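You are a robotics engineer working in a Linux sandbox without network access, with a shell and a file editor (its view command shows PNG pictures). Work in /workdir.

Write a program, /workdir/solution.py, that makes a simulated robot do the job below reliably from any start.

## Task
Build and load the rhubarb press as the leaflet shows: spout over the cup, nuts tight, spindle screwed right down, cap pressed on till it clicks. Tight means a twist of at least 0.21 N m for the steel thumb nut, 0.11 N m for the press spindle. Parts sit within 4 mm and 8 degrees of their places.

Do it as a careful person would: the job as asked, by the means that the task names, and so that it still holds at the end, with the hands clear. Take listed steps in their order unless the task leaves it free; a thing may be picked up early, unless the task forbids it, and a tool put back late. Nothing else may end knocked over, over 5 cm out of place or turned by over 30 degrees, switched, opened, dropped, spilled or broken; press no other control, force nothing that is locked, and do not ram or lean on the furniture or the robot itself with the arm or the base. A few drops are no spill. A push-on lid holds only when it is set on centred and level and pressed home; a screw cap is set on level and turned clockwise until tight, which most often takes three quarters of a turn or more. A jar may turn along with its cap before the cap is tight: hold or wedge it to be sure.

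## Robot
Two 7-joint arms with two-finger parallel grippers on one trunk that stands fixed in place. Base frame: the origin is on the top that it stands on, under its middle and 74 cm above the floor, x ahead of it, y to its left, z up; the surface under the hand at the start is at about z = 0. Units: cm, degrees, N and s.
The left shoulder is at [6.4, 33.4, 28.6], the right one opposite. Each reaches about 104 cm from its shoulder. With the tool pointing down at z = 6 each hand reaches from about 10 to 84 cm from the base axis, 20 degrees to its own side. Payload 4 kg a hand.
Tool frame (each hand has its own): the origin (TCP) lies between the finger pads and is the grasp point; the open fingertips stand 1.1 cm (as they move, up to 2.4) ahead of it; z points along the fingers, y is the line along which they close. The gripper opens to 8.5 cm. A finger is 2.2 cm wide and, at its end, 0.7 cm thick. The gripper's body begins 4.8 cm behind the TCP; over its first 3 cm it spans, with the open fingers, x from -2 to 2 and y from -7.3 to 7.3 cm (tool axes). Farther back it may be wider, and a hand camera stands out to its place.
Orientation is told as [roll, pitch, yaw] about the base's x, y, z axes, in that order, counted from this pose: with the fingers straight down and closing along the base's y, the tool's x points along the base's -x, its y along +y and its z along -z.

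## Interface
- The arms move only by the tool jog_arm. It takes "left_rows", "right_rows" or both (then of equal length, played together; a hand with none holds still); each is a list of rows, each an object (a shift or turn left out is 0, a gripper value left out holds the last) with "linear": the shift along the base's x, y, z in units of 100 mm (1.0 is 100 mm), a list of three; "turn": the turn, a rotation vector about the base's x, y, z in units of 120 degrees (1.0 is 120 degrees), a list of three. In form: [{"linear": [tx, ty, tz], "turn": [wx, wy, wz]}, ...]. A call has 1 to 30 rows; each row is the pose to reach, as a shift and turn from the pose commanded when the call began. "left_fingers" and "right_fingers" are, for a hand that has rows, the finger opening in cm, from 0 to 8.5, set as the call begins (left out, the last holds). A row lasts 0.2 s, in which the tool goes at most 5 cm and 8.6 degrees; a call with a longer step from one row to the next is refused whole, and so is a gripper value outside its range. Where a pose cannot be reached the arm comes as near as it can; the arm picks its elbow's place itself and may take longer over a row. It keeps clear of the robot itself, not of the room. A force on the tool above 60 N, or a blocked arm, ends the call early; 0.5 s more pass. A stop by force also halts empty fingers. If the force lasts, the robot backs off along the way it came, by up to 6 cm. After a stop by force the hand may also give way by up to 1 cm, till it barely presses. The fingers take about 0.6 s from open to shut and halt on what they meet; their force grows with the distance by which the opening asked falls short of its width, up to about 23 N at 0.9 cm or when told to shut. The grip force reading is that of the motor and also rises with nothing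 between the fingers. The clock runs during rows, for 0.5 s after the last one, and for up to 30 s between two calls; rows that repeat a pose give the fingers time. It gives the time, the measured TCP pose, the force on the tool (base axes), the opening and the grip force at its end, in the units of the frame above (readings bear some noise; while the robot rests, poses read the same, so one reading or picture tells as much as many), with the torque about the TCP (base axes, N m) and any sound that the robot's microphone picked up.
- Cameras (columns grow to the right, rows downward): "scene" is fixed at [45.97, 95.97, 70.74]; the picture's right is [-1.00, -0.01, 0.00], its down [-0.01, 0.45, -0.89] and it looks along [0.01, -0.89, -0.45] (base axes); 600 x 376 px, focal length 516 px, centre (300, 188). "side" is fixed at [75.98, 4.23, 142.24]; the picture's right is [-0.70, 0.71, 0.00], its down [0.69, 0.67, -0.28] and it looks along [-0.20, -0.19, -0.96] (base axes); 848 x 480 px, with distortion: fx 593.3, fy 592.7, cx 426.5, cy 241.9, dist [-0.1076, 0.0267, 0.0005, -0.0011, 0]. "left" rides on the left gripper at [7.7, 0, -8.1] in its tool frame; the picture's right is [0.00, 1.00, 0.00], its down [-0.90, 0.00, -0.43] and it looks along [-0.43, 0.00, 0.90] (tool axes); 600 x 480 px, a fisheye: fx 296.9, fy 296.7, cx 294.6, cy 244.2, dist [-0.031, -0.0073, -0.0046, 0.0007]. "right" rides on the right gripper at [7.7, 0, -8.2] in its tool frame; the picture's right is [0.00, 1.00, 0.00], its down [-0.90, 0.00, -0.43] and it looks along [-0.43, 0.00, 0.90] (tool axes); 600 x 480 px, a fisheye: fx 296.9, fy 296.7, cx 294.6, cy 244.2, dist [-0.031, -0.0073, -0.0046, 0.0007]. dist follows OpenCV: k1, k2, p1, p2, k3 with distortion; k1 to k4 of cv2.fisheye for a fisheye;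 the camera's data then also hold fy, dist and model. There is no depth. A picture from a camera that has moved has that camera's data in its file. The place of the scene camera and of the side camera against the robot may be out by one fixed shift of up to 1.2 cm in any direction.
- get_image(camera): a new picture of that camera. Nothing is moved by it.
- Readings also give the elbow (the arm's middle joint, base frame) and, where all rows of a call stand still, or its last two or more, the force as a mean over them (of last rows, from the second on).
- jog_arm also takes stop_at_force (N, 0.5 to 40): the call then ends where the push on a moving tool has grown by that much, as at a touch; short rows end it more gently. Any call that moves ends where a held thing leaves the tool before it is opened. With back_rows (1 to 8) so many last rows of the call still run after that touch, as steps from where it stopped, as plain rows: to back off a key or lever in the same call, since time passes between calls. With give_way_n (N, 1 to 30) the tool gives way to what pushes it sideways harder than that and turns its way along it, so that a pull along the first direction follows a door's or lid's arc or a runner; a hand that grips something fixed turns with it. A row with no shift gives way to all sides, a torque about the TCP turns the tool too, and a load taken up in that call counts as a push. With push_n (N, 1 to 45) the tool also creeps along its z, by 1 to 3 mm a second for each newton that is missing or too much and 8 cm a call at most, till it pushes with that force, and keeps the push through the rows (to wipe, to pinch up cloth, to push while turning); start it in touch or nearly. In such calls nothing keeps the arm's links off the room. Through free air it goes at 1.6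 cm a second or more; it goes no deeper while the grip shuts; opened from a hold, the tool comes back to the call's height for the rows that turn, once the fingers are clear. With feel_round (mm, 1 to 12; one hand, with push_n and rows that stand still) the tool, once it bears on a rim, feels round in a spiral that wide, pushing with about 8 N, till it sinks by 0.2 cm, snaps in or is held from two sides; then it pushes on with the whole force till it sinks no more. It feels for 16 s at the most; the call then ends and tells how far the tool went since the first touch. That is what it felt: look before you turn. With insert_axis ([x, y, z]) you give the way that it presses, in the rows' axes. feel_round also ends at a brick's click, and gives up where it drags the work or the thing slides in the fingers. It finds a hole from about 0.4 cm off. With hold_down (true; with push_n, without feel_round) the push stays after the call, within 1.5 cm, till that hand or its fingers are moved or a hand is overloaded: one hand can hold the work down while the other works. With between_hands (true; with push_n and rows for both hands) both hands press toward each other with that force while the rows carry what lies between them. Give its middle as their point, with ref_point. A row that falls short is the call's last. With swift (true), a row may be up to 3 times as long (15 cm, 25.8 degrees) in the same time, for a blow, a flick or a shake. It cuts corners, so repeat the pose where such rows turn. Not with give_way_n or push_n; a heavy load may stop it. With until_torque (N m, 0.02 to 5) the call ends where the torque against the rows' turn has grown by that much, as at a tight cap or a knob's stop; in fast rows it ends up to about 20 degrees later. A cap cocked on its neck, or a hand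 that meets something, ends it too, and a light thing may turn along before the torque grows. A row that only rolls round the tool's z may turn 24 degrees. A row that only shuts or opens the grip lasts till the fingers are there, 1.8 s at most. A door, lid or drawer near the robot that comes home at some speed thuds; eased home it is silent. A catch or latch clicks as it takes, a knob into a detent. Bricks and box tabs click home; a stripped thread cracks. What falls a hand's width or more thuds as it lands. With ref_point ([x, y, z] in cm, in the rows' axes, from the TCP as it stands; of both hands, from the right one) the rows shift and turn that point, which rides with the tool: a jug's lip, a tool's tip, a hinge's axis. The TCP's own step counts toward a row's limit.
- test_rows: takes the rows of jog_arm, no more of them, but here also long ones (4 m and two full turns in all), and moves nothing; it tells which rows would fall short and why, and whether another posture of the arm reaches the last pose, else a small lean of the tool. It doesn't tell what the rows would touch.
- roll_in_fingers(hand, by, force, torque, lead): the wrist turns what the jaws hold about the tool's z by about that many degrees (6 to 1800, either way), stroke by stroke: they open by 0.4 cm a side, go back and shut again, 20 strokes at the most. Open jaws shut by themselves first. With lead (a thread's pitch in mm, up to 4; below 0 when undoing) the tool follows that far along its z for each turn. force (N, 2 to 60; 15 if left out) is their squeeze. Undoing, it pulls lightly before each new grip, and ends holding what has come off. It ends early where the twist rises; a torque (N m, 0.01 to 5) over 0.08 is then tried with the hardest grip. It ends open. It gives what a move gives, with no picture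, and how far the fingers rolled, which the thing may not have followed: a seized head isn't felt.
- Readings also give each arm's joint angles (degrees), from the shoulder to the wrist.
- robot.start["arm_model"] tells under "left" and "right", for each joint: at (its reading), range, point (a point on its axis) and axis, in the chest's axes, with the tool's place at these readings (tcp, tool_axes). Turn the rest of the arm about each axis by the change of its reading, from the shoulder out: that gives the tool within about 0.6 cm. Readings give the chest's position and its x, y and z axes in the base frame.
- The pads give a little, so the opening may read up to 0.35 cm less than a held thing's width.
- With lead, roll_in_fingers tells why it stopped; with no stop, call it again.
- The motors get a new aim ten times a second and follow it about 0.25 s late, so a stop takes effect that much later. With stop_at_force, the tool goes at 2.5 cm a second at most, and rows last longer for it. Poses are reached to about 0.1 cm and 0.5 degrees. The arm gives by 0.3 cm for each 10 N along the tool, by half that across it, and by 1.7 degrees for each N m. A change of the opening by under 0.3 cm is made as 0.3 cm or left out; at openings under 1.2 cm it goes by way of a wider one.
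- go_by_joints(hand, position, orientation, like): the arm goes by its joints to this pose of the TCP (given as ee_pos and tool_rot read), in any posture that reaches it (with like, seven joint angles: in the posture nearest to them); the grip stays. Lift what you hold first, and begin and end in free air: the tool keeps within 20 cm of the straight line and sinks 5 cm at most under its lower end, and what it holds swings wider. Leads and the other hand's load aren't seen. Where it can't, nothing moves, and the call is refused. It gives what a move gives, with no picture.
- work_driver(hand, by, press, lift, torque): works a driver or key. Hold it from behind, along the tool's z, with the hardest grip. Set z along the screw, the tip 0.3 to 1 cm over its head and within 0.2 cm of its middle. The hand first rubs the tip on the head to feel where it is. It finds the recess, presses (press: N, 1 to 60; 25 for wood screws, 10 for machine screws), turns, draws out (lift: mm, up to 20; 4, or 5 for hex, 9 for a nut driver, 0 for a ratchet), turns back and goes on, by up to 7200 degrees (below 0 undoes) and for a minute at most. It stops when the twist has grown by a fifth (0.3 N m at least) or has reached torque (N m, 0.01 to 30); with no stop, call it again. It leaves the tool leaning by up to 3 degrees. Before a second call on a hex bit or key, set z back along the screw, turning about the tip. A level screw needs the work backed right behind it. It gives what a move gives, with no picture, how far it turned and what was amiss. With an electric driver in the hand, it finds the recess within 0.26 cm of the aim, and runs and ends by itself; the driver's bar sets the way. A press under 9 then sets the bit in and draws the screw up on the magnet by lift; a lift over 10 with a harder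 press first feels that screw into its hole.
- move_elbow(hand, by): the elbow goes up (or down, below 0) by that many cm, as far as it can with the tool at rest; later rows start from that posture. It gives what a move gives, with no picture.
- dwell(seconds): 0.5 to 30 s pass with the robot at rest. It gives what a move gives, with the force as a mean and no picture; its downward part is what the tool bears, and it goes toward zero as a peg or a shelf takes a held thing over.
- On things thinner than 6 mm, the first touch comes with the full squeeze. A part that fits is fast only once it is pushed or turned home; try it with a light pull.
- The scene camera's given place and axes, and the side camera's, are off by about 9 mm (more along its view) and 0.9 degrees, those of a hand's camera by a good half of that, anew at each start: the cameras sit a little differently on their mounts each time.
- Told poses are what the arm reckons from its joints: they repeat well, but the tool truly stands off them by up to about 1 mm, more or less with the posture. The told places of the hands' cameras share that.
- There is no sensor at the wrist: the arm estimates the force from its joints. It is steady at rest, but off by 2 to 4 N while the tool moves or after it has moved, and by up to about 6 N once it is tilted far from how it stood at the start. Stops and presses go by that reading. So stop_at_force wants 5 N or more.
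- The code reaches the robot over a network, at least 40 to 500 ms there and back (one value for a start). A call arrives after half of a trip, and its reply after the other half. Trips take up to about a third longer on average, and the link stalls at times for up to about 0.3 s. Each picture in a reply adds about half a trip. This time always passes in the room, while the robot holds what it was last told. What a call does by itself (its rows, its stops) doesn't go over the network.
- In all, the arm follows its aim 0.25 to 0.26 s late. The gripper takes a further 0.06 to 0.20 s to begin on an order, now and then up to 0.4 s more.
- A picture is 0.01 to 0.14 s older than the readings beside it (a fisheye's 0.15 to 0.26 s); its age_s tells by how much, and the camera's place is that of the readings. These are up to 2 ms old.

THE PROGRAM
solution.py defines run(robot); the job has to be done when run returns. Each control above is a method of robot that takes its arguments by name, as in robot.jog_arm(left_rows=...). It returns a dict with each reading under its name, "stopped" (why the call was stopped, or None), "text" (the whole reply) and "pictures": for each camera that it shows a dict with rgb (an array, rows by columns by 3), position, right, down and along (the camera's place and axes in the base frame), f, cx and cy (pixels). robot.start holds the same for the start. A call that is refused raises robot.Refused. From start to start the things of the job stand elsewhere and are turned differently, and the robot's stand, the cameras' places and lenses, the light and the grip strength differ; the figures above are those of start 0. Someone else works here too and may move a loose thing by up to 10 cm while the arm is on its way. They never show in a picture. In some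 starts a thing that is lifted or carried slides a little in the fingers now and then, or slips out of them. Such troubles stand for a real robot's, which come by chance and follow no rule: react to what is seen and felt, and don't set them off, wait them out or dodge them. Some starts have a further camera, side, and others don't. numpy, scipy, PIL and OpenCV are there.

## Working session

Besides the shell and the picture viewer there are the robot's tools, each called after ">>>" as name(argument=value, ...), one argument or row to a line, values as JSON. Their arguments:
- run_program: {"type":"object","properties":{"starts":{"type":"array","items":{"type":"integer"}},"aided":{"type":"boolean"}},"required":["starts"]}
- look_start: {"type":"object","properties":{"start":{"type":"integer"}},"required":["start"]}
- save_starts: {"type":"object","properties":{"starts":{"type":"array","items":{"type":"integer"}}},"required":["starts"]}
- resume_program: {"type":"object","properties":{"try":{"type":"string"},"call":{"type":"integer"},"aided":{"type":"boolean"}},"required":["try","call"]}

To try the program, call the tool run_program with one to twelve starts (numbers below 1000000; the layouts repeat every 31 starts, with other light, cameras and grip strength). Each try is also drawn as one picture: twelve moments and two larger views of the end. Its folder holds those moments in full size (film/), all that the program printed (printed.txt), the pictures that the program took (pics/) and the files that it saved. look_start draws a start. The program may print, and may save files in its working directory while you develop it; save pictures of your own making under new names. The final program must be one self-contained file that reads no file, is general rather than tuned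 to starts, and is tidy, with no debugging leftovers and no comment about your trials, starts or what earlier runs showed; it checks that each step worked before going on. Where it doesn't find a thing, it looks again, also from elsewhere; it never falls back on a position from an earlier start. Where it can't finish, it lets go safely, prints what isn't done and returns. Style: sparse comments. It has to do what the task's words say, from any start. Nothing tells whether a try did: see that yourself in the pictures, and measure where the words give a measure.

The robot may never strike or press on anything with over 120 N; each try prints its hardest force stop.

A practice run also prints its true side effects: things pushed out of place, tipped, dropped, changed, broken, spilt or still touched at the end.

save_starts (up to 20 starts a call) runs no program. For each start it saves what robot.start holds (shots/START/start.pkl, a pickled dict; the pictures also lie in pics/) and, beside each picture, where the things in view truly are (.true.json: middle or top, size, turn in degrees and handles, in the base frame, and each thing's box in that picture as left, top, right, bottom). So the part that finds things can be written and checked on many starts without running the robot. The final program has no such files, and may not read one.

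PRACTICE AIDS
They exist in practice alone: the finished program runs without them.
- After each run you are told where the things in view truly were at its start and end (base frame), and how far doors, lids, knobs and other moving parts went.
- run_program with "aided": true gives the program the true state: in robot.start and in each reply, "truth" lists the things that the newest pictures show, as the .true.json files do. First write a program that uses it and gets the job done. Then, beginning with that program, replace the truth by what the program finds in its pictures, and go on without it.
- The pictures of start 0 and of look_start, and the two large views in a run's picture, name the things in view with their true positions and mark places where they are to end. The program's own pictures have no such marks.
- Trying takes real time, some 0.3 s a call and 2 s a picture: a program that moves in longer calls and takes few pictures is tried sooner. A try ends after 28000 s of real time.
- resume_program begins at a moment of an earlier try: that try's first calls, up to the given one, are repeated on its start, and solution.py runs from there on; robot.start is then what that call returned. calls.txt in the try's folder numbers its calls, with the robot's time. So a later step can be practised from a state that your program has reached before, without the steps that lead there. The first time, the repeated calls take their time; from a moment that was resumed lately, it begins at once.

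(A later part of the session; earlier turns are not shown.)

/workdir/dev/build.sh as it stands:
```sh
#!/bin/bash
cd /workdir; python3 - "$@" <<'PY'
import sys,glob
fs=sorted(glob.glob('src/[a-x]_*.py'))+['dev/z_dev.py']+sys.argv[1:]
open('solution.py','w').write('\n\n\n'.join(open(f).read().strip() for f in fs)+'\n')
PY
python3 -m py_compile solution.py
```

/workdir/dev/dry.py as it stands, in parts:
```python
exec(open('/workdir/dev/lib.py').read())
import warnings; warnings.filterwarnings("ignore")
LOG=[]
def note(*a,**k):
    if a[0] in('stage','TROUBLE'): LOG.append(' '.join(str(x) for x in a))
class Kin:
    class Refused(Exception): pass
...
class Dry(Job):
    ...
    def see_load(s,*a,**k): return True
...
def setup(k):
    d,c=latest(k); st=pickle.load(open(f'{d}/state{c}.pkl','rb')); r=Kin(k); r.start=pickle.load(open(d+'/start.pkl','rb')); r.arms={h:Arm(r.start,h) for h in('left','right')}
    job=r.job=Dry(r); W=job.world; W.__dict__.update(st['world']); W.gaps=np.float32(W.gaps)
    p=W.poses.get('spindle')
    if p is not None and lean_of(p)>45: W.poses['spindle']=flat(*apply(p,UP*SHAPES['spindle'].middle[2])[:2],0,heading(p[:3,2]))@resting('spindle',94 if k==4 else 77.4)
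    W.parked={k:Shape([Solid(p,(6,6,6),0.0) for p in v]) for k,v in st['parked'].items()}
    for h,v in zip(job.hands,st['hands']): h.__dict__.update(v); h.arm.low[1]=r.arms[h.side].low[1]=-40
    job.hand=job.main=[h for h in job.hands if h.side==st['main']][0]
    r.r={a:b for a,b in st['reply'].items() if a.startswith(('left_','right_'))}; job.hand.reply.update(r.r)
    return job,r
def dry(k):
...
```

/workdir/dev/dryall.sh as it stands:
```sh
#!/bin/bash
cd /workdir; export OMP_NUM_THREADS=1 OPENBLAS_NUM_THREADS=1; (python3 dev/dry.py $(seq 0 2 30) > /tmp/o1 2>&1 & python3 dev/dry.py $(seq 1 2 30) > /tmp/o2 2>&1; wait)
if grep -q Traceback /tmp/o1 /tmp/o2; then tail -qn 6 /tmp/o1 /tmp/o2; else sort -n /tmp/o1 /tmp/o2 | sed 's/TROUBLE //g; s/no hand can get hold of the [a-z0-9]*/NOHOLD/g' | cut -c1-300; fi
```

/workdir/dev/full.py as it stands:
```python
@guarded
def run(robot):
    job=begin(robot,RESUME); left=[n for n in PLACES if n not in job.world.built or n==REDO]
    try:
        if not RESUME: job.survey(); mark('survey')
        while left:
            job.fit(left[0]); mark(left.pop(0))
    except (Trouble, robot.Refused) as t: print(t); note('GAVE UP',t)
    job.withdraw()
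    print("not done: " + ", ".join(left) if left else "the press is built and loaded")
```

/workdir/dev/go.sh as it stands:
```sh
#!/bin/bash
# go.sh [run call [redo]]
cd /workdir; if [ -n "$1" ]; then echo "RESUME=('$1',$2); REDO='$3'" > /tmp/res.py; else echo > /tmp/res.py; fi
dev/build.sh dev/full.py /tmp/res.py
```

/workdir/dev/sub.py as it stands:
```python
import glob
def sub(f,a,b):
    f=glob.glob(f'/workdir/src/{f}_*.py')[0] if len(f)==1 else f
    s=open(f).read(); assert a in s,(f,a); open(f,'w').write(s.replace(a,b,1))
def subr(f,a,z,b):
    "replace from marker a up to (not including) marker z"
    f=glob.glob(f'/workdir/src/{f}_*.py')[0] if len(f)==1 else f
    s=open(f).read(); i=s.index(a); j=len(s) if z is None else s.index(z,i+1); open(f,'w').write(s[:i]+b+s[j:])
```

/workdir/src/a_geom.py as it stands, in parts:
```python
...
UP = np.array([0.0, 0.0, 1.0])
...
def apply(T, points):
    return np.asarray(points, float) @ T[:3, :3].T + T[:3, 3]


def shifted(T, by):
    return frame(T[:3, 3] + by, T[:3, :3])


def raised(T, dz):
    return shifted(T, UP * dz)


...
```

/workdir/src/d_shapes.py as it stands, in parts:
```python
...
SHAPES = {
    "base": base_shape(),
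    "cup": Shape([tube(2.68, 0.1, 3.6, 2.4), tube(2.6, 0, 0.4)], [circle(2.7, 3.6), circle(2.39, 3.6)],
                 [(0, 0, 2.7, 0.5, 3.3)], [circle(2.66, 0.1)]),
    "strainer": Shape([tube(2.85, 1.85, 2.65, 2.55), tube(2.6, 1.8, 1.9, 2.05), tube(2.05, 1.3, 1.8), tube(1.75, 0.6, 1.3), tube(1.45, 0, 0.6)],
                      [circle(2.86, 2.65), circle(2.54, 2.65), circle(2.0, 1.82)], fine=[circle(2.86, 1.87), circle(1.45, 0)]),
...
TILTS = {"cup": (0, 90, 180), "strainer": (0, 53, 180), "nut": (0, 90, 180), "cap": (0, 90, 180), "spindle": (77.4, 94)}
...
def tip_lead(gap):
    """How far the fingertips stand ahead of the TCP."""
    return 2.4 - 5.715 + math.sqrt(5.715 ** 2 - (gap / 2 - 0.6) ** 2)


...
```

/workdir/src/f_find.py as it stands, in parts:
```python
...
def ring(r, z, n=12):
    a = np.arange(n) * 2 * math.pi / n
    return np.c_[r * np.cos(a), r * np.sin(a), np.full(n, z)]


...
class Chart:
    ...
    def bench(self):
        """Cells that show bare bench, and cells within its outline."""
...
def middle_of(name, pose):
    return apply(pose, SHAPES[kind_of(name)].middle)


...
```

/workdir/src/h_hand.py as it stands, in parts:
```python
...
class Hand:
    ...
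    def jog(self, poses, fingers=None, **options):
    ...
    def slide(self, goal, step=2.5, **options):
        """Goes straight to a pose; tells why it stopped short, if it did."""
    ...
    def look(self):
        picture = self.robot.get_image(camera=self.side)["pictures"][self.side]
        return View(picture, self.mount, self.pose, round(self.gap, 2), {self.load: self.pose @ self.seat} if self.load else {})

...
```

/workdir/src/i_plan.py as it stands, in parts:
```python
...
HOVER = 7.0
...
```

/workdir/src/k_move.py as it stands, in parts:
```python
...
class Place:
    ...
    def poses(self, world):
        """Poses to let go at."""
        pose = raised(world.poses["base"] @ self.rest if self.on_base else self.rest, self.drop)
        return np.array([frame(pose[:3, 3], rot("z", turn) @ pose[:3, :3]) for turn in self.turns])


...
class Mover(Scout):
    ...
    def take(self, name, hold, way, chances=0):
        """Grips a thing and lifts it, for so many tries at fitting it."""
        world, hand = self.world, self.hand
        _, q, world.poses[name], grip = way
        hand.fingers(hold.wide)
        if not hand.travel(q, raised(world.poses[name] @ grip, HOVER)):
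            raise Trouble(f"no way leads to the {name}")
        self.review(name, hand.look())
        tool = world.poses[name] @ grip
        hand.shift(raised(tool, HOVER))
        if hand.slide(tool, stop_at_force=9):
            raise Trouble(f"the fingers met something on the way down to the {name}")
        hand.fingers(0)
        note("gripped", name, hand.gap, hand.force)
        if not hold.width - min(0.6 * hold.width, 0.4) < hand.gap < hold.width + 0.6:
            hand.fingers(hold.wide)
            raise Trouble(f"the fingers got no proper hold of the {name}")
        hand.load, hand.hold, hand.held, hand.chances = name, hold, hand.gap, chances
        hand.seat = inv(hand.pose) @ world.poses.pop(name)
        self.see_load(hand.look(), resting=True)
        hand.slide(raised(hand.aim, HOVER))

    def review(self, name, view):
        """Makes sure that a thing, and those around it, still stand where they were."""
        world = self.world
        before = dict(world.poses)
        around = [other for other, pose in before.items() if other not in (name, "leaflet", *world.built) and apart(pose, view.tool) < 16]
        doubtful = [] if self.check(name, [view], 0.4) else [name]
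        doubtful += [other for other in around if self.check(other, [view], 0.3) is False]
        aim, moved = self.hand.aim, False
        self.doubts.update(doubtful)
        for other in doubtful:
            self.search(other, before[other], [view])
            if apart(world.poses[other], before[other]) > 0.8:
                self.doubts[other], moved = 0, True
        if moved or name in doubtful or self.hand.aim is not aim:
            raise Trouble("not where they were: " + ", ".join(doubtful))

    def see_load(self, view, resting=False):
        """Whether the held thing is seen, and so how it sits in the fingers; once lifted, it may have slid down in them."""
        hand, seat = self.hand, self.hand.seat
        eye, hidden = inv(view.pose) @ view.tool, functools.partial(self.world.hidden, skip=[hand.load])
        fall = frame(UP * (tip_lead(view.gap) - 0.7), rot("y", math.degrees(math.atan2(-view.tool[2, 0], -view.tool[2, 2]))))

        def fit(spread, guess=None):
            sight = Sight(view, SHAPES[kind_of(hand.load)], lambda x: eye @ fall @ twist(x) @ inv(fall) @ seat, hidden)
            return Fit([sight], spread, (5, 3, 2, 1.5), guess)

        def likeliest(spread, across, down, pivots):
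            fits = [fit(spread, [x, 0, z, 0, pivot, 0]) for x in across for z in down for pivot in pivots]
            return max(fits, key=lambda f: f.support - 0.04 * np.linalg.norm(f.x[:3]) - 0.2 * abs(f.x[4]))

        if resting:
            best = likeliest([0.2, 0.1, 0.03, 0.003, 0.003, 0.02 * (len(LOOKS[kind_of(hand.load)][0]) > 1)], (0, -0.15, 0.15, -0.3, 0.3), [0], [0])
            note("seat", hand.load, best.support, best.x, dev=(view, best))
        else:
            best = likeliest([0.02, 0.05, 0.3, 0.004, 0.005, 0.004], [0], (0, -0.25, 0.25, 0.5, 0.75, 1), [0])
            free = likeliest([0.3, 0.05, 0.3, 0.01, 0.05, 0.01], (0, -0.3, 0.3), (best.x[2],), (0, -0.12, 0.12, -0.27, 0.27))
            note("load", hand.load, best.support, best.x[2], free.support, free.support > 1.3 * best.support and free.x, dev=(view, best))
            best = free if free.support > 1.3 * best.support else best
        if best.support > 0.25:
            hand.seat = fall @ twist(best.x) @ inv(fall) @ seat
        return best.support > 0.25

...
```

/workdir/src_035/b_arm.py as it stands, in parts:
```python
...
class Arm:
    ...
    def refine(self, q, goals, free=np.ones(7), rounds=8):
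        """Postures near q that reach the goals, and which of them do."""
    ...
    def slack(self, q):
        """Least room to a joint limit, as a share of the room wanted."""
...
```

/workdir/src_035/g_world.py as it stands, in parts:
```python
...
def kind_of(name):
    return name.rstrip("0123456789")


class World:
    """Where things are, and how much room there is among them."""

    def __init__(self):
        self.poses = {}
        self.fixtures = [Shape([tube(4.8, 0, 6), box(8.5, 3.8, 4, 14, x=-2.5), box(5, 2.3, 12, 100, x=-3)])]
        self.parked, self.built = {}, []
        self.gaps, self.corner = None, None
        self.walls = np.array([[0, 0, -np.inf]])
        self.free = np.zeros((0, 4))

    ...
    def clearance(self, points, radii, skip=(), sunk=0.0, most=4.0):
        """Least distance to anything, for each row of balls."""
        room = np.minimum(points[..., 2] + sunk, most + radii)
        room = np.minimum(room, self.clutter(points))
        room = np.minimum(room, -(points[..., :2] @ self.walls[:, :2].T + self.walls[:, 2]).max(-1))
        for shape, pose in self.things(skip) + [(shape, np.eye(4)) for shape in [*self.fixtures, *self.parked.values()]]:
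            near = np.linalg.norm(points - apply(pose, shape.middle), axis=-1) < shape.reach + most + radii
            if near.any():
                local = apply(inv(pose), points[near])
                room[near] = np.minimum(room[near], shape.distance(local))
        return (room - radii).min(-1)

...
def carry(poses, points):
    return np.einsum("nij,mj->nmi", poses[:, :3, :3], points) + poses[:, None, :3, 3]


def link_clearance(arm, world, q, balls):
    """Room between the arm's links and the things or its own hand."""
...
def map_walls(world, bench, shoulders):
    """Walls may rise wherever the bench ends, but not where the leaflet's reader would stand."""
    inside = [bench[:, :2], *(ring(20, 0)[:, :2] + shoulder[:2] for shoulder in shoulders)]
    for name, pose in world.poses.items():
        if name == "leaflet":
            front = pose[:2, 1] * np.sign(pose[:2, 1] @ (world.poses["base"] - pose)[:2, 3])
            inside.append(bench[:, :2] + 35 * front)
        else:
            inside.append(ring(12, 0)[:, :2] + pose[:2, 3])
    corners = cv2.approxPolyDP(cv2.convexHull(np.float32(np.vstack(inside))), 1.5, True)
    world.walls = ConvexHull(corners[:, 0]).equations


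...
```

View /workdir/pics/m1.png

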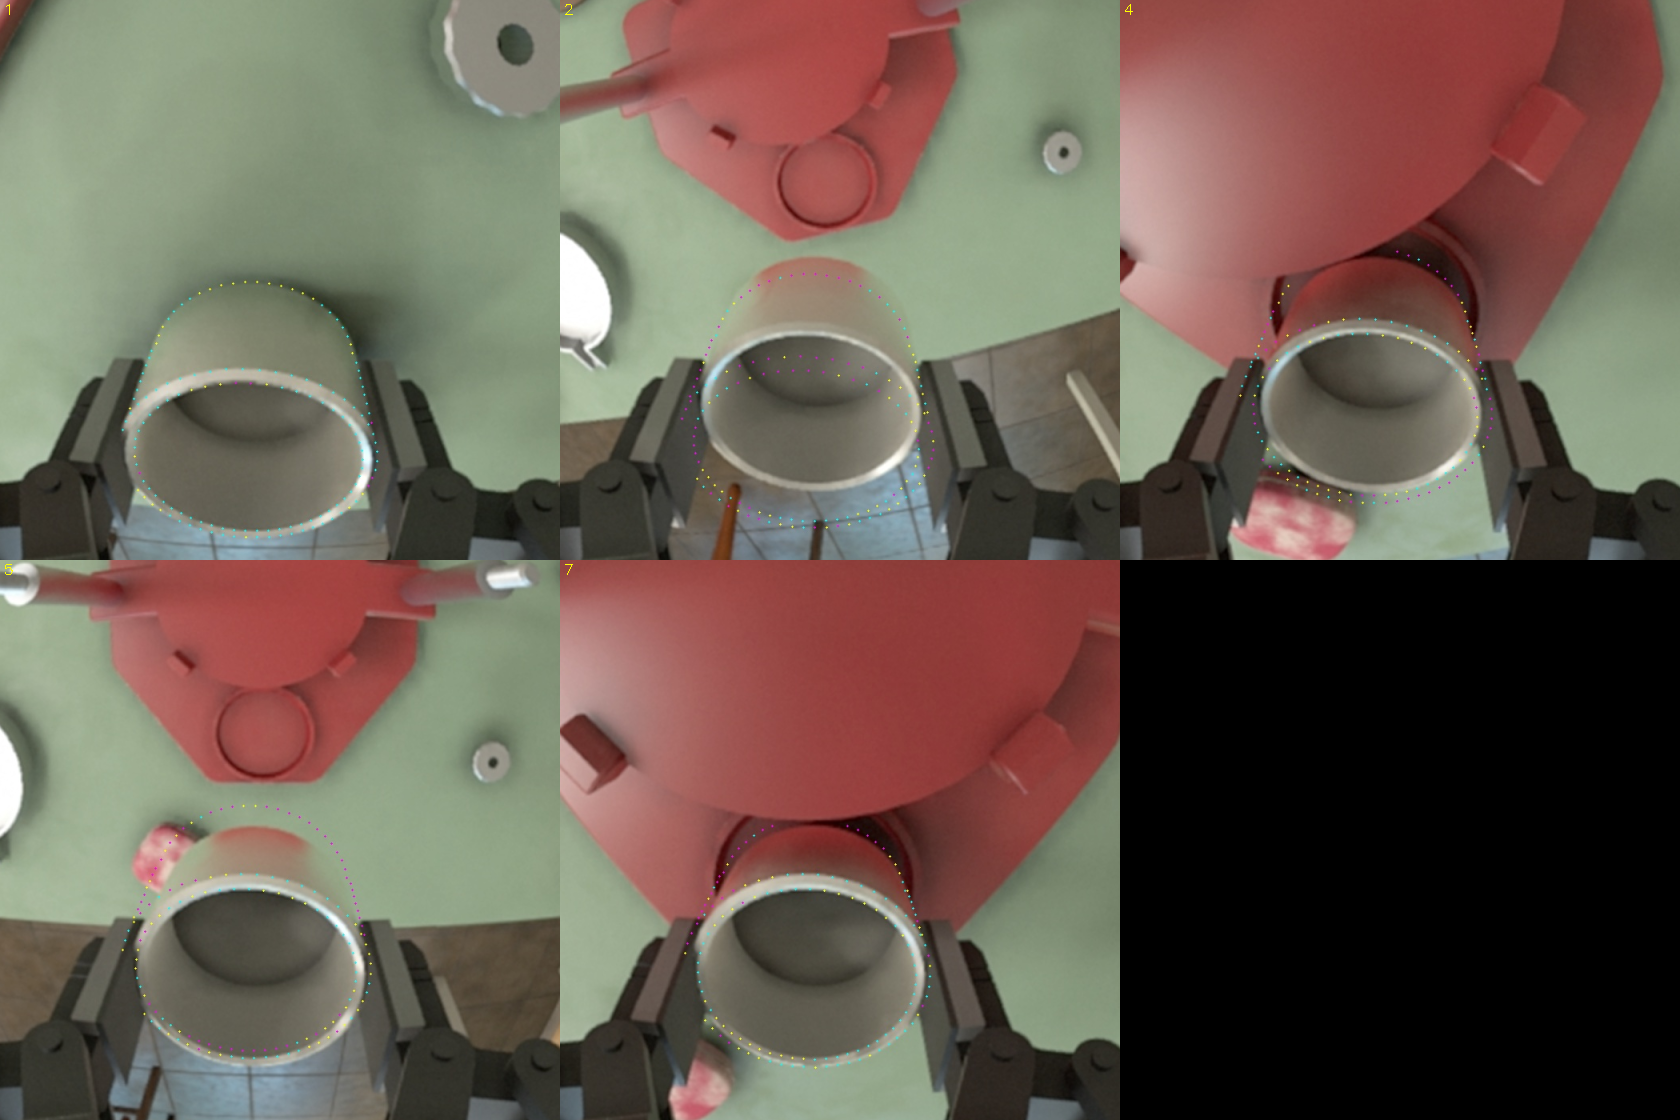

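```bash
cd /workdir; cat > /tmp/e.py <<'E'
import sys; sys.path.insert(0,'/workdir/dev')
from sub import *
sub('k','''            best = likeliest([0.02, 0.05, 0.3, 0.004, 0.005, 0.004], [0], (0, -0.25, 0.25, 0.5, 0.75, 1), [0])''',
'''            overlap = tip_lead(view.gap) - apply(seat, SHAPES[kind_of(hand.load)].cloud)[:, 2].min()
            best = likeliest([0.02, 0.05, 0.3, 0.004, 0.005, 0.004], [0], np.arange(-0.5, np.clip(overlap, 1, 3), 0.25), [0])''')
E
python3 /tmp/e.py; python3 dev/replay.py cup 049_start65; cat > /tmp/a.py <<'E'
exec(open('/workdir/dev/dry.py').read().split("if __name__")[0])
for k in range(31):
    job,r=setup(k); W=job.world; pts=W.free[W.free[:,3]>0][:,:2]; eq=ConvexHull(pts).equations
    print(k,*[f"{n}:{-(eq[:,:2]@middle_of(n,W.poses[n])[:2]+eq[:,2]).max():.0f}" for n in('cap','nut1','nut2','spindle','cup','strainer','disc','base') if n in W.poses])
E
python3 /tmp/a.py
```

```text
049_65 p11 cup: [0.6 -0.7 -0.3|0 0.73] [-0.6 -1.2 -1.4|-1 .59/.75] [0.5 -0.9 -1.0|-0 .49/.78]
median [0.56 0.94 0.96 3.31] 90% [0.56 1.16 1.28 8.25]
0 cap:6 nut1:30 nut2:24 spindle:15 cup:6 strainer:7 disc:36 base:22
1 cap:12 nut1:15 nut2:21 spindle:6 cup:4 strainer:11 disc:35 base:22
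2 cap:9 nut1:17 nut2:23 spindle:11 cup:5 strainer:17 disc:32 base:20
3 cap:12 nut1:35 nut2:15 spindle:21 cup:6 strainer:5 disc:37 base:22
4 cap:14 nut1:21 nut2:27 spindle:23 cup:12 strainer:5 disc:38 base:22
5 cap:10 nut1:37 nut2:26 spindle:19 cup:10 strainer:6 disc:27 base:22
6 cap:2 nut1:12 nut2:29 spindle:8 cup:5 strainer:6 disc:23 base:22
7 cap:17 nut1:11 nut2:27 spindle:10 cup:7 strainer:13 disc:26 base:31
8 cap:8 nut1:16 nut2:24 spindle:19 cup:6 strainer:10 disc:38 base:21
9 cap:15 nut1:19 nut2:25 spindle:14 cup:7 strainer:4 disc:26 base:14
10 cap:11 nut1:16 nut2:27 spindle:35 cup:10 strainer:7 disc:24 base:22
11 cap:3 nut1:13 nut2:23 spindle:14 cup:6 strainer:9 disc:36 base:17
12 cap:16 nut1:7 nut2:33 spindle:23 cup:6 strainer:36 disc:31 base:21
13 cap:4 nut1:19 nut2:24 spindle:12 cup:6 strainer:22 disc:24 base:22
14 cap:16 nut1:38 nut2:28 spindle:16 cup:8 strainer:4 disc:20 base:21
15 cap:19 nut1:20 nut2:29 spindle:10 cup:1 strainer:31 disc:37 base:19
16 cap:5 nut1:26 nut2:32 spindle:15 cup:4 strainer:33 disc:19 base:20
17 cap:6 nut1:37 nut2:20 spindle:14 cup:8 strainer:31 disc:32 base:25
18 cap:11 nut1:12 nut2:4 spindle:17 cup:4 strainer:13 disc:21 base:22
19 cap:21 nut1:18 nut2:29 spindle:7 cup:2 strainer:3 disc:32 base:23
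20 cap:13 nut1:37 nut2:18 spindle:19 cup:5 strainer:6 disc:35 base:22
21 cap:17 nut1:13 nut2:26 spindle:15 cup:9 strainer:17 disc:38 base:31
22 cap:19 nut1:20 nut2:15 spindle:11 cup:5 strainer:31 disc:26 base:22
23 cap:5 nut1:20 nut2:13 spindle:30 cup:6 strainer:4 disc:27 base:21
24 cap:19 nut1:26 nut2:19 spindle:17 cup:8 strainer:7 disc:20 base:21
25 cap:4 nut1:29 nut2:23 spindle:16 cup:11 strainer:4 disc:31 base:16
26 cap:3 nut1:20 nut2:39 spindle:10 cup:7 strainer:7 disc:27 base:22
27 cap:4 nut1:24 nut2:11 spindle:16 cup:6 strainer:14 disc:32 base:25
28 cap:12 nut1:16 nut2:34 spindle:20 cup:10 strainer:8 disc:17 base:28
29 cap:2 nut1:20 nut2:29 spindle:12 cup:5 strainer:0 disc:18 base:30
30 cap:4 nut1:13 nut2:22 spindle:28 cup:5 strainer:10 disc:28 base:20
```

```bash
cd /workdir; cat > /tmp/e.py <<'E'
import sys; sys.path.insert(0,'/workdir/dev')
from sub import *
sub('g','''        self.walls = np.array([[0, 0, -np.inf]])
''','''        self.walls = self.edges = np.array([[0, 0, -1e3]])
''')
sub('g','''class World:''','''def depth_within(sides, points):
    """How far points lie within a convex outline, given as rows of a normal and an offset."""
    return -(points[..., :2] @ sides[:, :2].T + sides[:, 2]).max(-1)


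class World:''')
sub('g','''-(points[..., :2] @ self.walls[:, :2].T + self.walls[:, 2]).max(-1))''','''depth_within(self.walls, points))''')
sub('g','''    world.walls = ConvexHull(corners[:, 0]).equations
''','''    world.walls, world.edges = ConvexHull(corners[:, 0]).equations, ConvexHull(bench[:, :2]).equations
''')
sub('k','''        self.see_load(hand.look(), resting=True)
        hand.slide(raised(hand.aim, HOVER))
''','''        self.see_load(hand.look(), resting=True)
        above = hand.aim[2, 3] + HOVER
        if kind_of(name) in TILTS:
            self.leave_edge()
        hand.slide(raised(hand.aim, above - hand.aim[2, 3]))

    def leave_edge(self):
        """Draws a load that could roll off the bench away from the edge, as far as there is room, while it is still low."""
        world, hand = self.world, self.hand
        balls, low, here = hand.balls(), raised(hand.aim, 1.5), middle_of(hand.load, hand.aim @ hand.seat)
        shifts = np.vstack([ring(r, 0, 18) for r in (4, 7, 10, 13)])
        gains = np.minimum(depth_within(world.edges, here + shifts), 18) - depth_within(world.edges, here) - 0.2 * np.linalg.norm(shifts, axis=1)
        for shift in shifts[np.argsort(-gains)[:np.sum(gains > 2)]]:
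            path = np.array([shifted(low, t * shift) for t in np.linspace(0, 1, 14)] + [shifted(low, shift + UP * dz) for dz in (2, 4, 6)])
            room = world.clearance(carry(path, balls[:, :3]), balls[:, 3], sunk=9)
            if room.min() > np.clip(room[0] - 0.1, 0.3, 1.5) and room[13:].min() > 3:
                q, reached = hand.arm.refine(np.tile(hand.joints, (len(path), 1)), path)
                if reached.all() and hand.arm.slack(q).min() > 0.6 and link_clearance(hand.arm, world, q, balls).min() > 1.5:
                    note("inland", hand.load, depth_within(world.edges, here), depth_within(world.edges, here + shift))
                    hand.jog(path[:14])
                    return
''')
sub('/workdir/dev/dry.py','''    W.parked={''','''    W.edges=ConvexHull(W.free[W.free[:,3]>0][:,:2]).equations-[0,0,1.5]
    W.parked={''')
sub('/workdir/dev/dry.py',"""in('stage','TROUBLE'): LOG.append(' '.join(str(x) for x in a))""","""in('stage','TROUBLE'): LOG.append(' '.join(str(x) for x in a))
    if a[0]=='inland': LOG.append(f'{a[1]} {a[2]:.0f}-{a[3]:.0f}')""")
E
python3 /tmp/e.py; dev/dryall.sh
```

```text
0 r d38 10s | strainer 9-13; handle>r0.7; cap 8-19
1 r d46 8s | cup 6-10; spindle 7-11; cap 14-20
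2 r d48 9s | cup 7-14; nut2>r1.05; spindle 13-18; cap 11-18
3 r d53 8s | cup 8-11; strainer 7-12; cap 14-19
4 l d41 12s | strainer 6-12; spindle>l4.8; cap>l0.9
5 r d46 9s | strainer 8-13; cap 12-18
6 r d37 8s | nut1 14-17; spindle 9-15; cap 3-16
7 r d39 10s | cup 8-17; strainer 14-18; nut1 13-17; spindle>r6.8; spindle 11-18; handle>r0.7
8 r d40 11s | beam>r1.0; spindle>r6.8; spindle 14-18; cap 9-19
9 r d51 8s | cup 9-13; strainer 5-13
10 r d46 8s | strainer 9-12; cap 13-18
11 r d43 8s | strainer 10-17; cap 5-17
12 r d31 10s | cup 8-11; nut1 9-12; nut2>r1.05; spindle>r3.85
13 r d46 8s | cup 8-12; cap 5-17
14 l d41 8s | strainer 6-11
15 r d41 8s | nut2>r1.05; nut2 10-17
16 r d46 9s | cup 6-12; spindle>r6.8; cap 6-19
17 r d48 8s | cap 7-20
18 r d44 8s | cup 6-11; strainer 14-18; nut1 13-17; nut2 6-15; spindle>r6.8; spindle 11-14; cap 13-19
19 r d43 9s | cup 3-10; strainer 4-14; spindle 9-16
20 r d46 9s | cup 7-11; strainer 7-12; cap 15-19
21 r d43 10s | nut1 15-18; nut2>r1.05; spindle>r6.8; spindle 13-19
22 r d44 8s | cup 6-13
23 r d38 9s | strainer 5-9; cap 7-19
24 r d21 8s | cup 9-13; strainer 9-19; nut1>r1.05; nut1 14-18; nut2>r1.05; nut2 8-17
25 r d43 8s | cup 12-16; strainer 6-13; cap 6-19
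26 r d46 8s | cup 9-14; strainer 8-14; spindle 12-16; cap 5-18
27 r d43 11s | strainer 15-19; nut2 13-20; spindle>r3.85; handle>l0.7; cap 6-17
28 r d36 13s | strainer 10-14; beam>l1.0; nut2>r1.05; cap 14-18
29 r d43 7s | cup 7-17; strainer 2-9; cap 3-16
30 r d54 9s | strainer 11-20; cap 6-19
```

```bash
cd /workdir; dev/go.sh
```

```text
(no output)
```

>>> run_program(
  starts=[71,72,73,75,76,77],
  aided=true,
)

```text
start 71: the program ran to its end; ended at 1201 s after 408 calls; force stops 0; side effects: none; picture: runs/050_start71/film.png
truly, at the start (base frame, cm): press base middle [58.7, -30.3, 9.2], turned 31.0 degrees; juice cup middle [52.0, -14.5, 1.8], turned 135.0 degrees; juice strainer middle [46.0, -4.0, 1.3], turned 175.0 degrees; juice pan middle [74.9, -41.1, 1.1], turned 134.0 degrees; press basket middle [84.5, -54.6, 2.9], turned 137.0 degrees; rhubarb pulp bag middle [70.5, -57.4, 0.9], turned -151.0 degrees; drain disc middle [62.6, -51.7, 0.5], turned 120.0 degrees; rhubarb pulp bag middle [61.3, -69.9, 0.9], turned 64.0 degrees; press plate middle [56.0, -59.0, 1.4], turned 23.0 degrees; press beam middle [17.3, -9.8, 0.9], turned 20.0 degrees; press handle middle [43.8, -49.6, 0.7], turned -59.0 degrees; steel thumb nut middle [44.1, -23.1, 0.8], turned 154.0 degrees; steel thumb nut middle [39.6, -26.9, 0.8], turned -21.0 degrees; press spindle middle [40.1, -11.8, 1.4], turned -48.0 degrees; spindle cap middle [28.2, -1.3, 0.9], turned 168.0 degrees; rhubarb press leaflet middle [26.6, -56.8, 13.3], turned 135.0 degrees
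truly, at the end (base frame, cm): press base middle [58.7, -30.3, 9.2], turned 31.0 degrees; juice cup middle [61.8, -35.5, 2.8], turned 151.0 degrees; juice strainer middle [61.9, -35.5, 4.1], turned 130.0 degrees; juice pan middle [57.7, -28.6, 6.7], turned 31.0 degrees; press basket middle [56.9, -27.3, 8.9], turned -172.0 degrees; rhubarb pulp bag middle [56.8, -27.4, 6.9], turned -149.0 degrees; drain disc middle [56.9, -27.3, 8.2], turned 123.0 degrees; rhubarb pulp bag middle [56.9, -27.4, 9.6], turned 120.0 degrees; press plate middle [57.0, -27.2, 11.9], turned 83.0 degrees; press beam middle [57.0, -27.3, 16.7], turned 31.0 degrees; press handle middle [57.0, -27.3, 19.7], turned -22.0 degrees; steel thumb nut middle [64.0, -23.1, 18.4], turned 103.0 degrees; steel thumb nut middle [49.8, -31.6, 18.4], turned -30.0 degrees; press spindle middle [57.0, -27.3, 17.4], turned 161.0 degrees; spindle cap middle [57.0, -27.3, 21.2], turned 153.0 degrees
the press is built and loaded

start 72: the program ran to its end; ended at 1482 s after 470 calls; force stops 0; side effects: none; picture: runs/050_start72/film.png
truly, at the start (base frame, cm): press base middle [54.1, -35.7, 9.2], turned 135.0 degrees; juice cup middle [50.6, -14.7, 1.8], turned -145.0 degrees; juice strainer middle [58.8, -19.6, 1.3], turned 138.0 degrees; juice pan middle [77.0, -41.9, 1.1], turned 116.0 degrees; press basket middle [93.4, -50.1, 2.9], turned -23.0 degrees; rhubarb pulp bag middle [73.7, -60.9, 0.9], turned 119.0 degrees; drain disc middle [67.4, -51.7, 0.5], turned -117.0 degrees; rhubarb pulp bag middle [50.1, -52.2, 0.9], turned 139.0 degrees; press plate middle [57.3, -58.1, 1.4], turned 162.0 degrees; press beam middle [17.6, -5.7, 0.9], turned -37.0 degrees;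 press handle middle [30.0, -43.7, 0.7], turned 141.0 degrees; steel thumb nut middle [45.7, -19.5, 0.8], turned -60.0 degrees; steel thumb nut middle [39.0, -27.3, 0.8], turned -90.0 degrees; press spindle middle [29.4, -29.9, 1.4], turned -151.0 degrees; spindle cap middle [43.3, -9.6, 0.9], turned 175.0 degrees; rhubarb press leaflet middle [32.6, -65.6, 13.3], turned 136.0 degrees
truly, at the end (base frame, cm): press base middle [54.1, -35.7, 9.2], turned 135.0 degrees; juice cup middle [58.3, -31.5, 2.8], turned -159.0 degrees; juice strainer middle [58.3, -31.5, 4.1], turned 107.0 degrees; juice pan middle [52.6, -37.3, 6.7], turned 136.0 degrees; press basket middle [51.5, -38.2, 8.9], turned -46.0 degrees; rhubarb pulp bag middle [51.6, -38.2, 9.6], turned 135.0 degrees; drain disc middle [51.6, -38.1, 8.2], turned -71.0 degrees; rhubarb pulp bag middle [51.6, -38.2, 6.9], turned 135.0 degrees; press plate middle [51.6, -38.1, 11.9], turned -168.0 degrees; press beam middle [51.6, -38.2, 16.7], turned -45.0 degrees; press handle middle [51.7, -38.1, 19.7], turned 117.0 degrees; steel thumb nut middle [45.8, -32.3, 18.4], turned -147.0 degrees; steel thumb nut middle [57.5, -44.0, 18.4], turned -161.0 degrees; press spindle middle [51.6, -38.2, 17.4], turned -154.0 degrees; spindle cap middle [51.6, -38.2, 21.2], turned 70.0 degrees
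basket: the fingers got no proper hold of the basket
basket: the basket is not to be found
basket: the basket is not to be found
basket: the basket is not to be found
basket: the basket is not to be found
basket: the basket is not to be found
basket: the basket is not to be found
basket: the basket is not to be found
basket: the basket is not to be found
basket: not where they were: basket
bag2: not where they were: bag2
the press is built and loaded

start 73: the program ran to its end; ended at 1326 s after 448 calls; force stops 0; side effects: none; picture: runs/050_start73/film.png
truly, at the start (base frame, cm): press base middle [50.2, -26.2, 9.2], turned 38.0 degrees; juice cup middle [45.2, -5.0, 1.8], turned -128.0 degrees; juice strainer middle [25.4, 10.5, 1.3], turned -92.0 degrees; juice pan middle [68.7, -34.4, 1.1], turned 133.0 degrees; press basket middle [76.6, -47.4, 2.9], turned 150.0 degrees; rhubarb pulp bag middle [59.0, -42.6, 0.9], turned 148.0 degrees; drain disc middle [35.7, -41.2, 0.5], turned 177.0 degrees; rhubarb pulp bag middle [65.5, -64.1, 0.9], turned 140.0 degrees; press plate middle [51.5, -51.0, 1.4], turned -166.0 degrees; press beam middle [9.8, -7.7, 0.9], turned -161.0 degrees; press handle middle [23.1, -16.0, 0.7], turned 168.0 degrees; steel thumb nut middle [39.4, -9.1, 0.8], turned -160.0 degrees; steel thumb nut middle [34.0, -17.6, 0.8], turned -5.0 degrees; press spindle middle [31.6, -3.2, 1.4], turned 107.0 degrees; spindle cap middle [40.0, 3.9, 0.9], turned -165.0 degrees; rhubarb press leaflet middle [27.3, -60.1, 13.3], turned 124.0 degrees
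truly, at the end (base frame, cm): press base middle [50.2, -26.2, 9.2], turned 38.0 degrees; juice cup middle [53.8, -30.9, 2.8], turned -133.0 degrees; juice strainer middle [53.8, -30.9, 4.1], turned 141.0 degrees; juice pan middle [48.9, -24.5, 6.7], turned 37.0 degrees; press basket middle [48.1, -23.5, 8.9], turned 127.0 degrees; rhubarb pulp bag middle [48.1, -23.4, 9.6], turned -143.0 degrees; drain disc middle [48.1, -23.5, 8.2], turned -175.0 degrees; rhubarb pulp bag middle [48.0, -23.3, 6.9], turned 128.0 degrees; press plate middle [48.1, -23.3, 11.9], turned -113.0 degrees; press beam middle [48.0, -23.4, 16.7], turned -142.0 degrees; press handle middle [48.0, -23.4, 19.7], turned 113.0 degrees; steel thumb nut middle [54.6, -18.3, 18.4], turned 125.0 degrees; steel thumb nut middle [41.5, -28.5, 18.4], turned -35.0 degrees; press spindle middle [48.0, -23.4, 17.4], turned 114.0 degrees; spindle cap middle [48.0, -23.4, 21.2], turned -157.0 degrees
cup: the fingers got no proper hold of the cup
cup: not where they were: cup
the press is built and loaded

start 75: the program ran to its end; ended at 1546 s after 593 calls; force stops 0; side effects: pr cap is still touched; picture: runs/050_start75/film.png
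truly, at the start (base frame, cm): press base middle [54.1, -35.7, 9.2], turned 135.0 degrees; juice cup middle [62.8, -22.6, 1.8], turned -106.0 degrees; juice strainer middle [24.1, -6.4, 1.3], turned -78.0 degrees; juice pan middle [77.5, -39.4, 1.1], turned -139.0 degrees; press basket middle [90.6, -51.1, 2.9], turned 136.0 degrees; rhubarb pulp bag middle [54.8, -65.7, 0.9], turned 123.0 degrees; drain disc middle [68.7, -53.1, 0.5], turned -83.0 degrees; rhubarb pulp bag middle [67.4, -64.7, 0.9], turned 26.0 degrees; press plate middle [46.6, -52.0, 1.4], turned -74.0 degrees; press beam middle [29.7, -28.5, 0.9], turned 144.0 degrees; press handle middle [34.6, -8.8, 0.7], turned -138.0 degrees; steel thumb nut middle [45.5, -23.7, 0.8], turned -143.0 degrees; steel thumb nut middle [38.9, -23.7, 0.8], turned 44.0 degrees; press spindle middle [42.8, -11.0, 4.2], turned 153.0 degrees; spindle cap middle [44.6, -0.8, 0.9], turned -29.0 degrees; spindle holder middle [42.8, -11.0, 2.3], turned 153.0 degrees
truly, at the end (base frame, cm): press base middle [54.1, -35.7, 9.2], turned 135.0 degrees; juice cup middle [58.3, -31.5, 2.8], turned -166.0 degrees; juice strainer middle [58.3, -31.5, 4.1], turned -153.0 degrees; juice pan middle [52.6, -37.3, 6.7], turned 135.0 degrees; press basket middle [51.7, -38.1, 8.9], turned 158.0 degrees; rhubarb pulp bag middle [51.6, -38.2, 6.9], turned 135.0 degrees; drain disc middle [51.6, -38.1, 8.2], turned -118.0 degrees; rhubarb pulp bag middle [51.6, -38.2, 9.6], turned 46.0 degrees; press plate middle [51.7, -38.2, 11.9], turned -44.0 degrees; press beam middle [51.6, -38.2, 16.7], turned 135.0 degrees; press handle middle [51.6, -38.2, 19.7], turned 148.0 degrees; steel thumb nut middle [57.5, -44.0, 18.4], turned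 -151.0 degrees; steel thumb nut middle [45.8, -32.3, 18.4], turned 34.0 degrees; press spindle middle [51.6, -38.2, 17.4], turned 148.0 degrees; spindle cap middle [51.7, -38.4, 26.0], turned -79.0 degrees; rhubarb press leaflet middle [26.4, -60.6, 13.3], turned 138.0 degrees
pan: the pan slipped out of the fingers
bag2: the bag2 slipped out of the fingers
bag2: the bag2 slipped out of the fingers
cap: the cap slipped out of the fingers
cap: the cap stands 0.8 cm too high
cap: the cap stands 0.9 cm too high
cap: there is no room to put the cap down
cap: there is no room to put the cap down
cap: there is no room to put the cap down
cap: there is no room to put the cap down
cap: there is no room to put the cap down
cap: there is no room to put the cap down
cap: there is no room to put the cap down
cap: there is no room to put the cap down
cap: there is no room to put the cap down
cap: there is no room to put the cap down
cap: there is no room to put the cap down
cap: there is no room to put the cap down
cap: there is no room to put the cap down
cap: there is no room to put the cap down
cap: there is no room to put the cap down
the cap could not be fitted
EXC Trouble('there is no room to put the cap down') put_aside:1773 < withdraw:2090 < run:2195 < run:2176

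start 76: the program ran to its end; ended at 1384 s after 440 calls; force stops 0; side effects: none; picture: runs/050_start76/film.png
truly, at the start (base frame, cm): press base middle [41.0, 46.3, 9.2], turned -48.0 degrees; juice cup middle [16.4, 40.0, 1.8], turned 34.0 degrees; juice strainer middle [25.7, 54.6, 1.3], turned -90.0 degrees; juice pan middle [49.0, 65.4, 1.1], turned -143.0 degrees; press basket middle [55.7, 79.2, 2.9], turned -94.0 degrees; rhubarb pulp bag middle [81.1, 58.8, 0.9], turned 171.0 degrees; drain disc middle [66.6, 73.4, 0.5], turned 156.0 degrees; rhubarb pulp bag middle [58.0, 52.1, 0.9], turned 111.0 degrees; press plate middle [69.9, 49.7, 1.4], turned -48.0 degrees; press beam middle [24.8, 8.8, 0.9], turned -60.0 degrees; press handle middle [23.0, 22.6, 0.7], turned -42.0 degrees; steel thumb nut middle [31.5, 26.6, 0.8], turned 85.0 degrees; steel thumb nut middle [47.3, 28.6, 0.8], turned -33.0 degrees; press spindle middle [25.8, 38.6, 4.2], turned -136.0 degrees; spindle cap middle [22.5, 34.1, 0.9], turned -80.0 degrees; spindle holder middle [25.8, 38.6, 2.3], turned -136.0 degrees
truly, at the end (base frame, cm): press base middle [41.0, 46.3, 9.2], turned -48.0 degrees; juice cup middle [36.6, 42.5, 2.8], turned -74.0 degrees; juice strainer middle [36.6, 42.4, 4.1], turned -93.0 degrees; juice pan middle [42.7, 47.8, 6.7], turned -48.0 degrees; press basket middle [43.7, 48.7, 8.9], turned -138.0 degrees; rhubarb pulp bag middle [43.5, 48.6, 6.9], turned 131.0 degrees; drain disc middle [43.9, 48.6, 8.2], turned -162.0 degrees; rhubarb pulp bag middle [43.7, 48.8, 9.6], turned 131.0 degrees; press plate middle [43.7, 48.9, 11.9], turned -37.0 degrees; press beam middle [43.7, 48.6, 16.7], turned -48.0 degrees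; press handle middle [23.0, 22.6, 0.7], turned -42.0 degrees; steel thumb nut middle [38.1, 54.8, 18.4], turned 82.0 degrees; steel thumb nut middle [49.1, 42.4, 18.4], turned -7.0 degrees; press spindle middle [43.7, 48.6, 17.4], turned -77.0 degrees; spindle cap middle [22.5, 34.1, 0.9], turned -80.0 degrees
handle: the right camera does not see the base
handle: the right camera does not see the base
handle: the right camera does not see the base
handle: the right camera does not see the base
handle: the right camera does not see the base
handle: the right camera does not see the base
handle: the right camera does not see the base
handle: the right camera does not see the base
handle: the right camera does not see the base
handle: the right camera does not see the base
handle: the right camera does not see the base
handle: the right camera does not see the base
handle: the right camera does not see the base
handle: the right camera does not see the base
handle: the right camera does not see the base
handle: the right camera does not see the base
handle: the right camera does not see the base
handle: the right camera does not see the base
the handle could not be fitted
not done: handle, cap

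start 77: the program ran to its end; ended at 1308 s after 431 calls; force stops 0; side effects: none; picture: runs/050_start77/film.png
truly, at the start (base frame, cm): press base middle [35.3, -64.1, 9.2], turned -11.0 degrees; juice cup middle [52.7, -55.9, 1.8], turned -70.0 degrees; juice strainer middle [22.6, -37.4, 1.3], turned 115.0 degrees; juice pan middle [43.3, -87.4, 1.1], turned 156.0 degrees; press basket middle [48.0, -103.8, 2.9], turned -172.0 degrees; rhubarb pulp bag middle [30.5, -89.9, 0.9], turned 75.0 degrees; drain disc middle [17.2, -82.4, 0.5], turned -18.0 degrees; rhubarb pulp bag middle [32.0, -101.9, 0.9], turned 25.0 degrees; press plate middle [14.4, -96.1, 1.4], turned 32.0 degrees; press beam middle [17.9, -23.3, 0.9], turned 171.0 degrees; press handle middle [19.3, -70.6, 0.7], turned -82.0 degrees; steel thumb nut middle [24.8, -47.5, 0.8], turned 20.0 degrees; steel thumb nut middle [34.0, -49.6, 0.8], turned 98.0 degrees; press spindle middle [43.7, -45.5, 1.4], turned -29.0 degrees; spindle cap middle [35.1, -28.1, 0.9], turned -38.0 degrees; rhubarb press leaflet middle [-2.3, -63.1, 13.3], turned 97.0 degrees
truly, at the end (base frame, cm): press base middle [35.3, -64.1, 9.2], turned -11.0 degrees; juice cup middle [34.3, -70.1, 2.8], turned -126.0 degrees; juice strainer middle [34.3, -70.1, 4.1], turned 14.0 degrees; juice pan middle [35.8, -61.9, 6.7], turned -12.0 degrees; press basket middle [36.0, -60.7, 8.9], turned 169.0 degrees; rhubarb pulp bag middle [36.0, -60.7, 6.9], turned 79.0 degrees; drain disc middle [36.0, -60.8, 8.2], turned 1.0 degrees; rhubarb pulp bag middle [36.0, -60.6, 9.6], turned 79.0 degrees; press plate middle [36.1, -60.7, 11.9], turned 111.0 degrees; press beam middle [36.0, -60.7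, 16.7], turned 169.0 degrees; press handle middle [36.1, -60.7, 19.7], turned -1.0 degrees; steel thumb nut middle [27.8, -59.1, 18.4], turned -32.0 degrees; steel thumb nut middle [44.1, -62.3, 18.4], turned 30.0 degrees; press spindle middle [36.0, -60.7, 17.4], turned -90.0 degrees; spindle cap middle [36.0, -60.7, 21.2], turned -19.0 degrees
pan: the fingers got no proper hold of the pan
pan: not where they were: pan
the press is built and loaded
```

```bash
cd /workdir; python3 dev/final.py 050
```

```text
/050_start71  | n=14 max 1.8
/050_start72  | n=14 max 1.3
/050_start73  | n=14 max 1.5
/050_start75 cap:14.0mm | n=14 max 14.0
/050_start76 disc:3.1mm plate:2.8mm handle:382.6mm cap:326.9mm | n=14 max 382.6
/050_start77  | n=14 max 2.1
```

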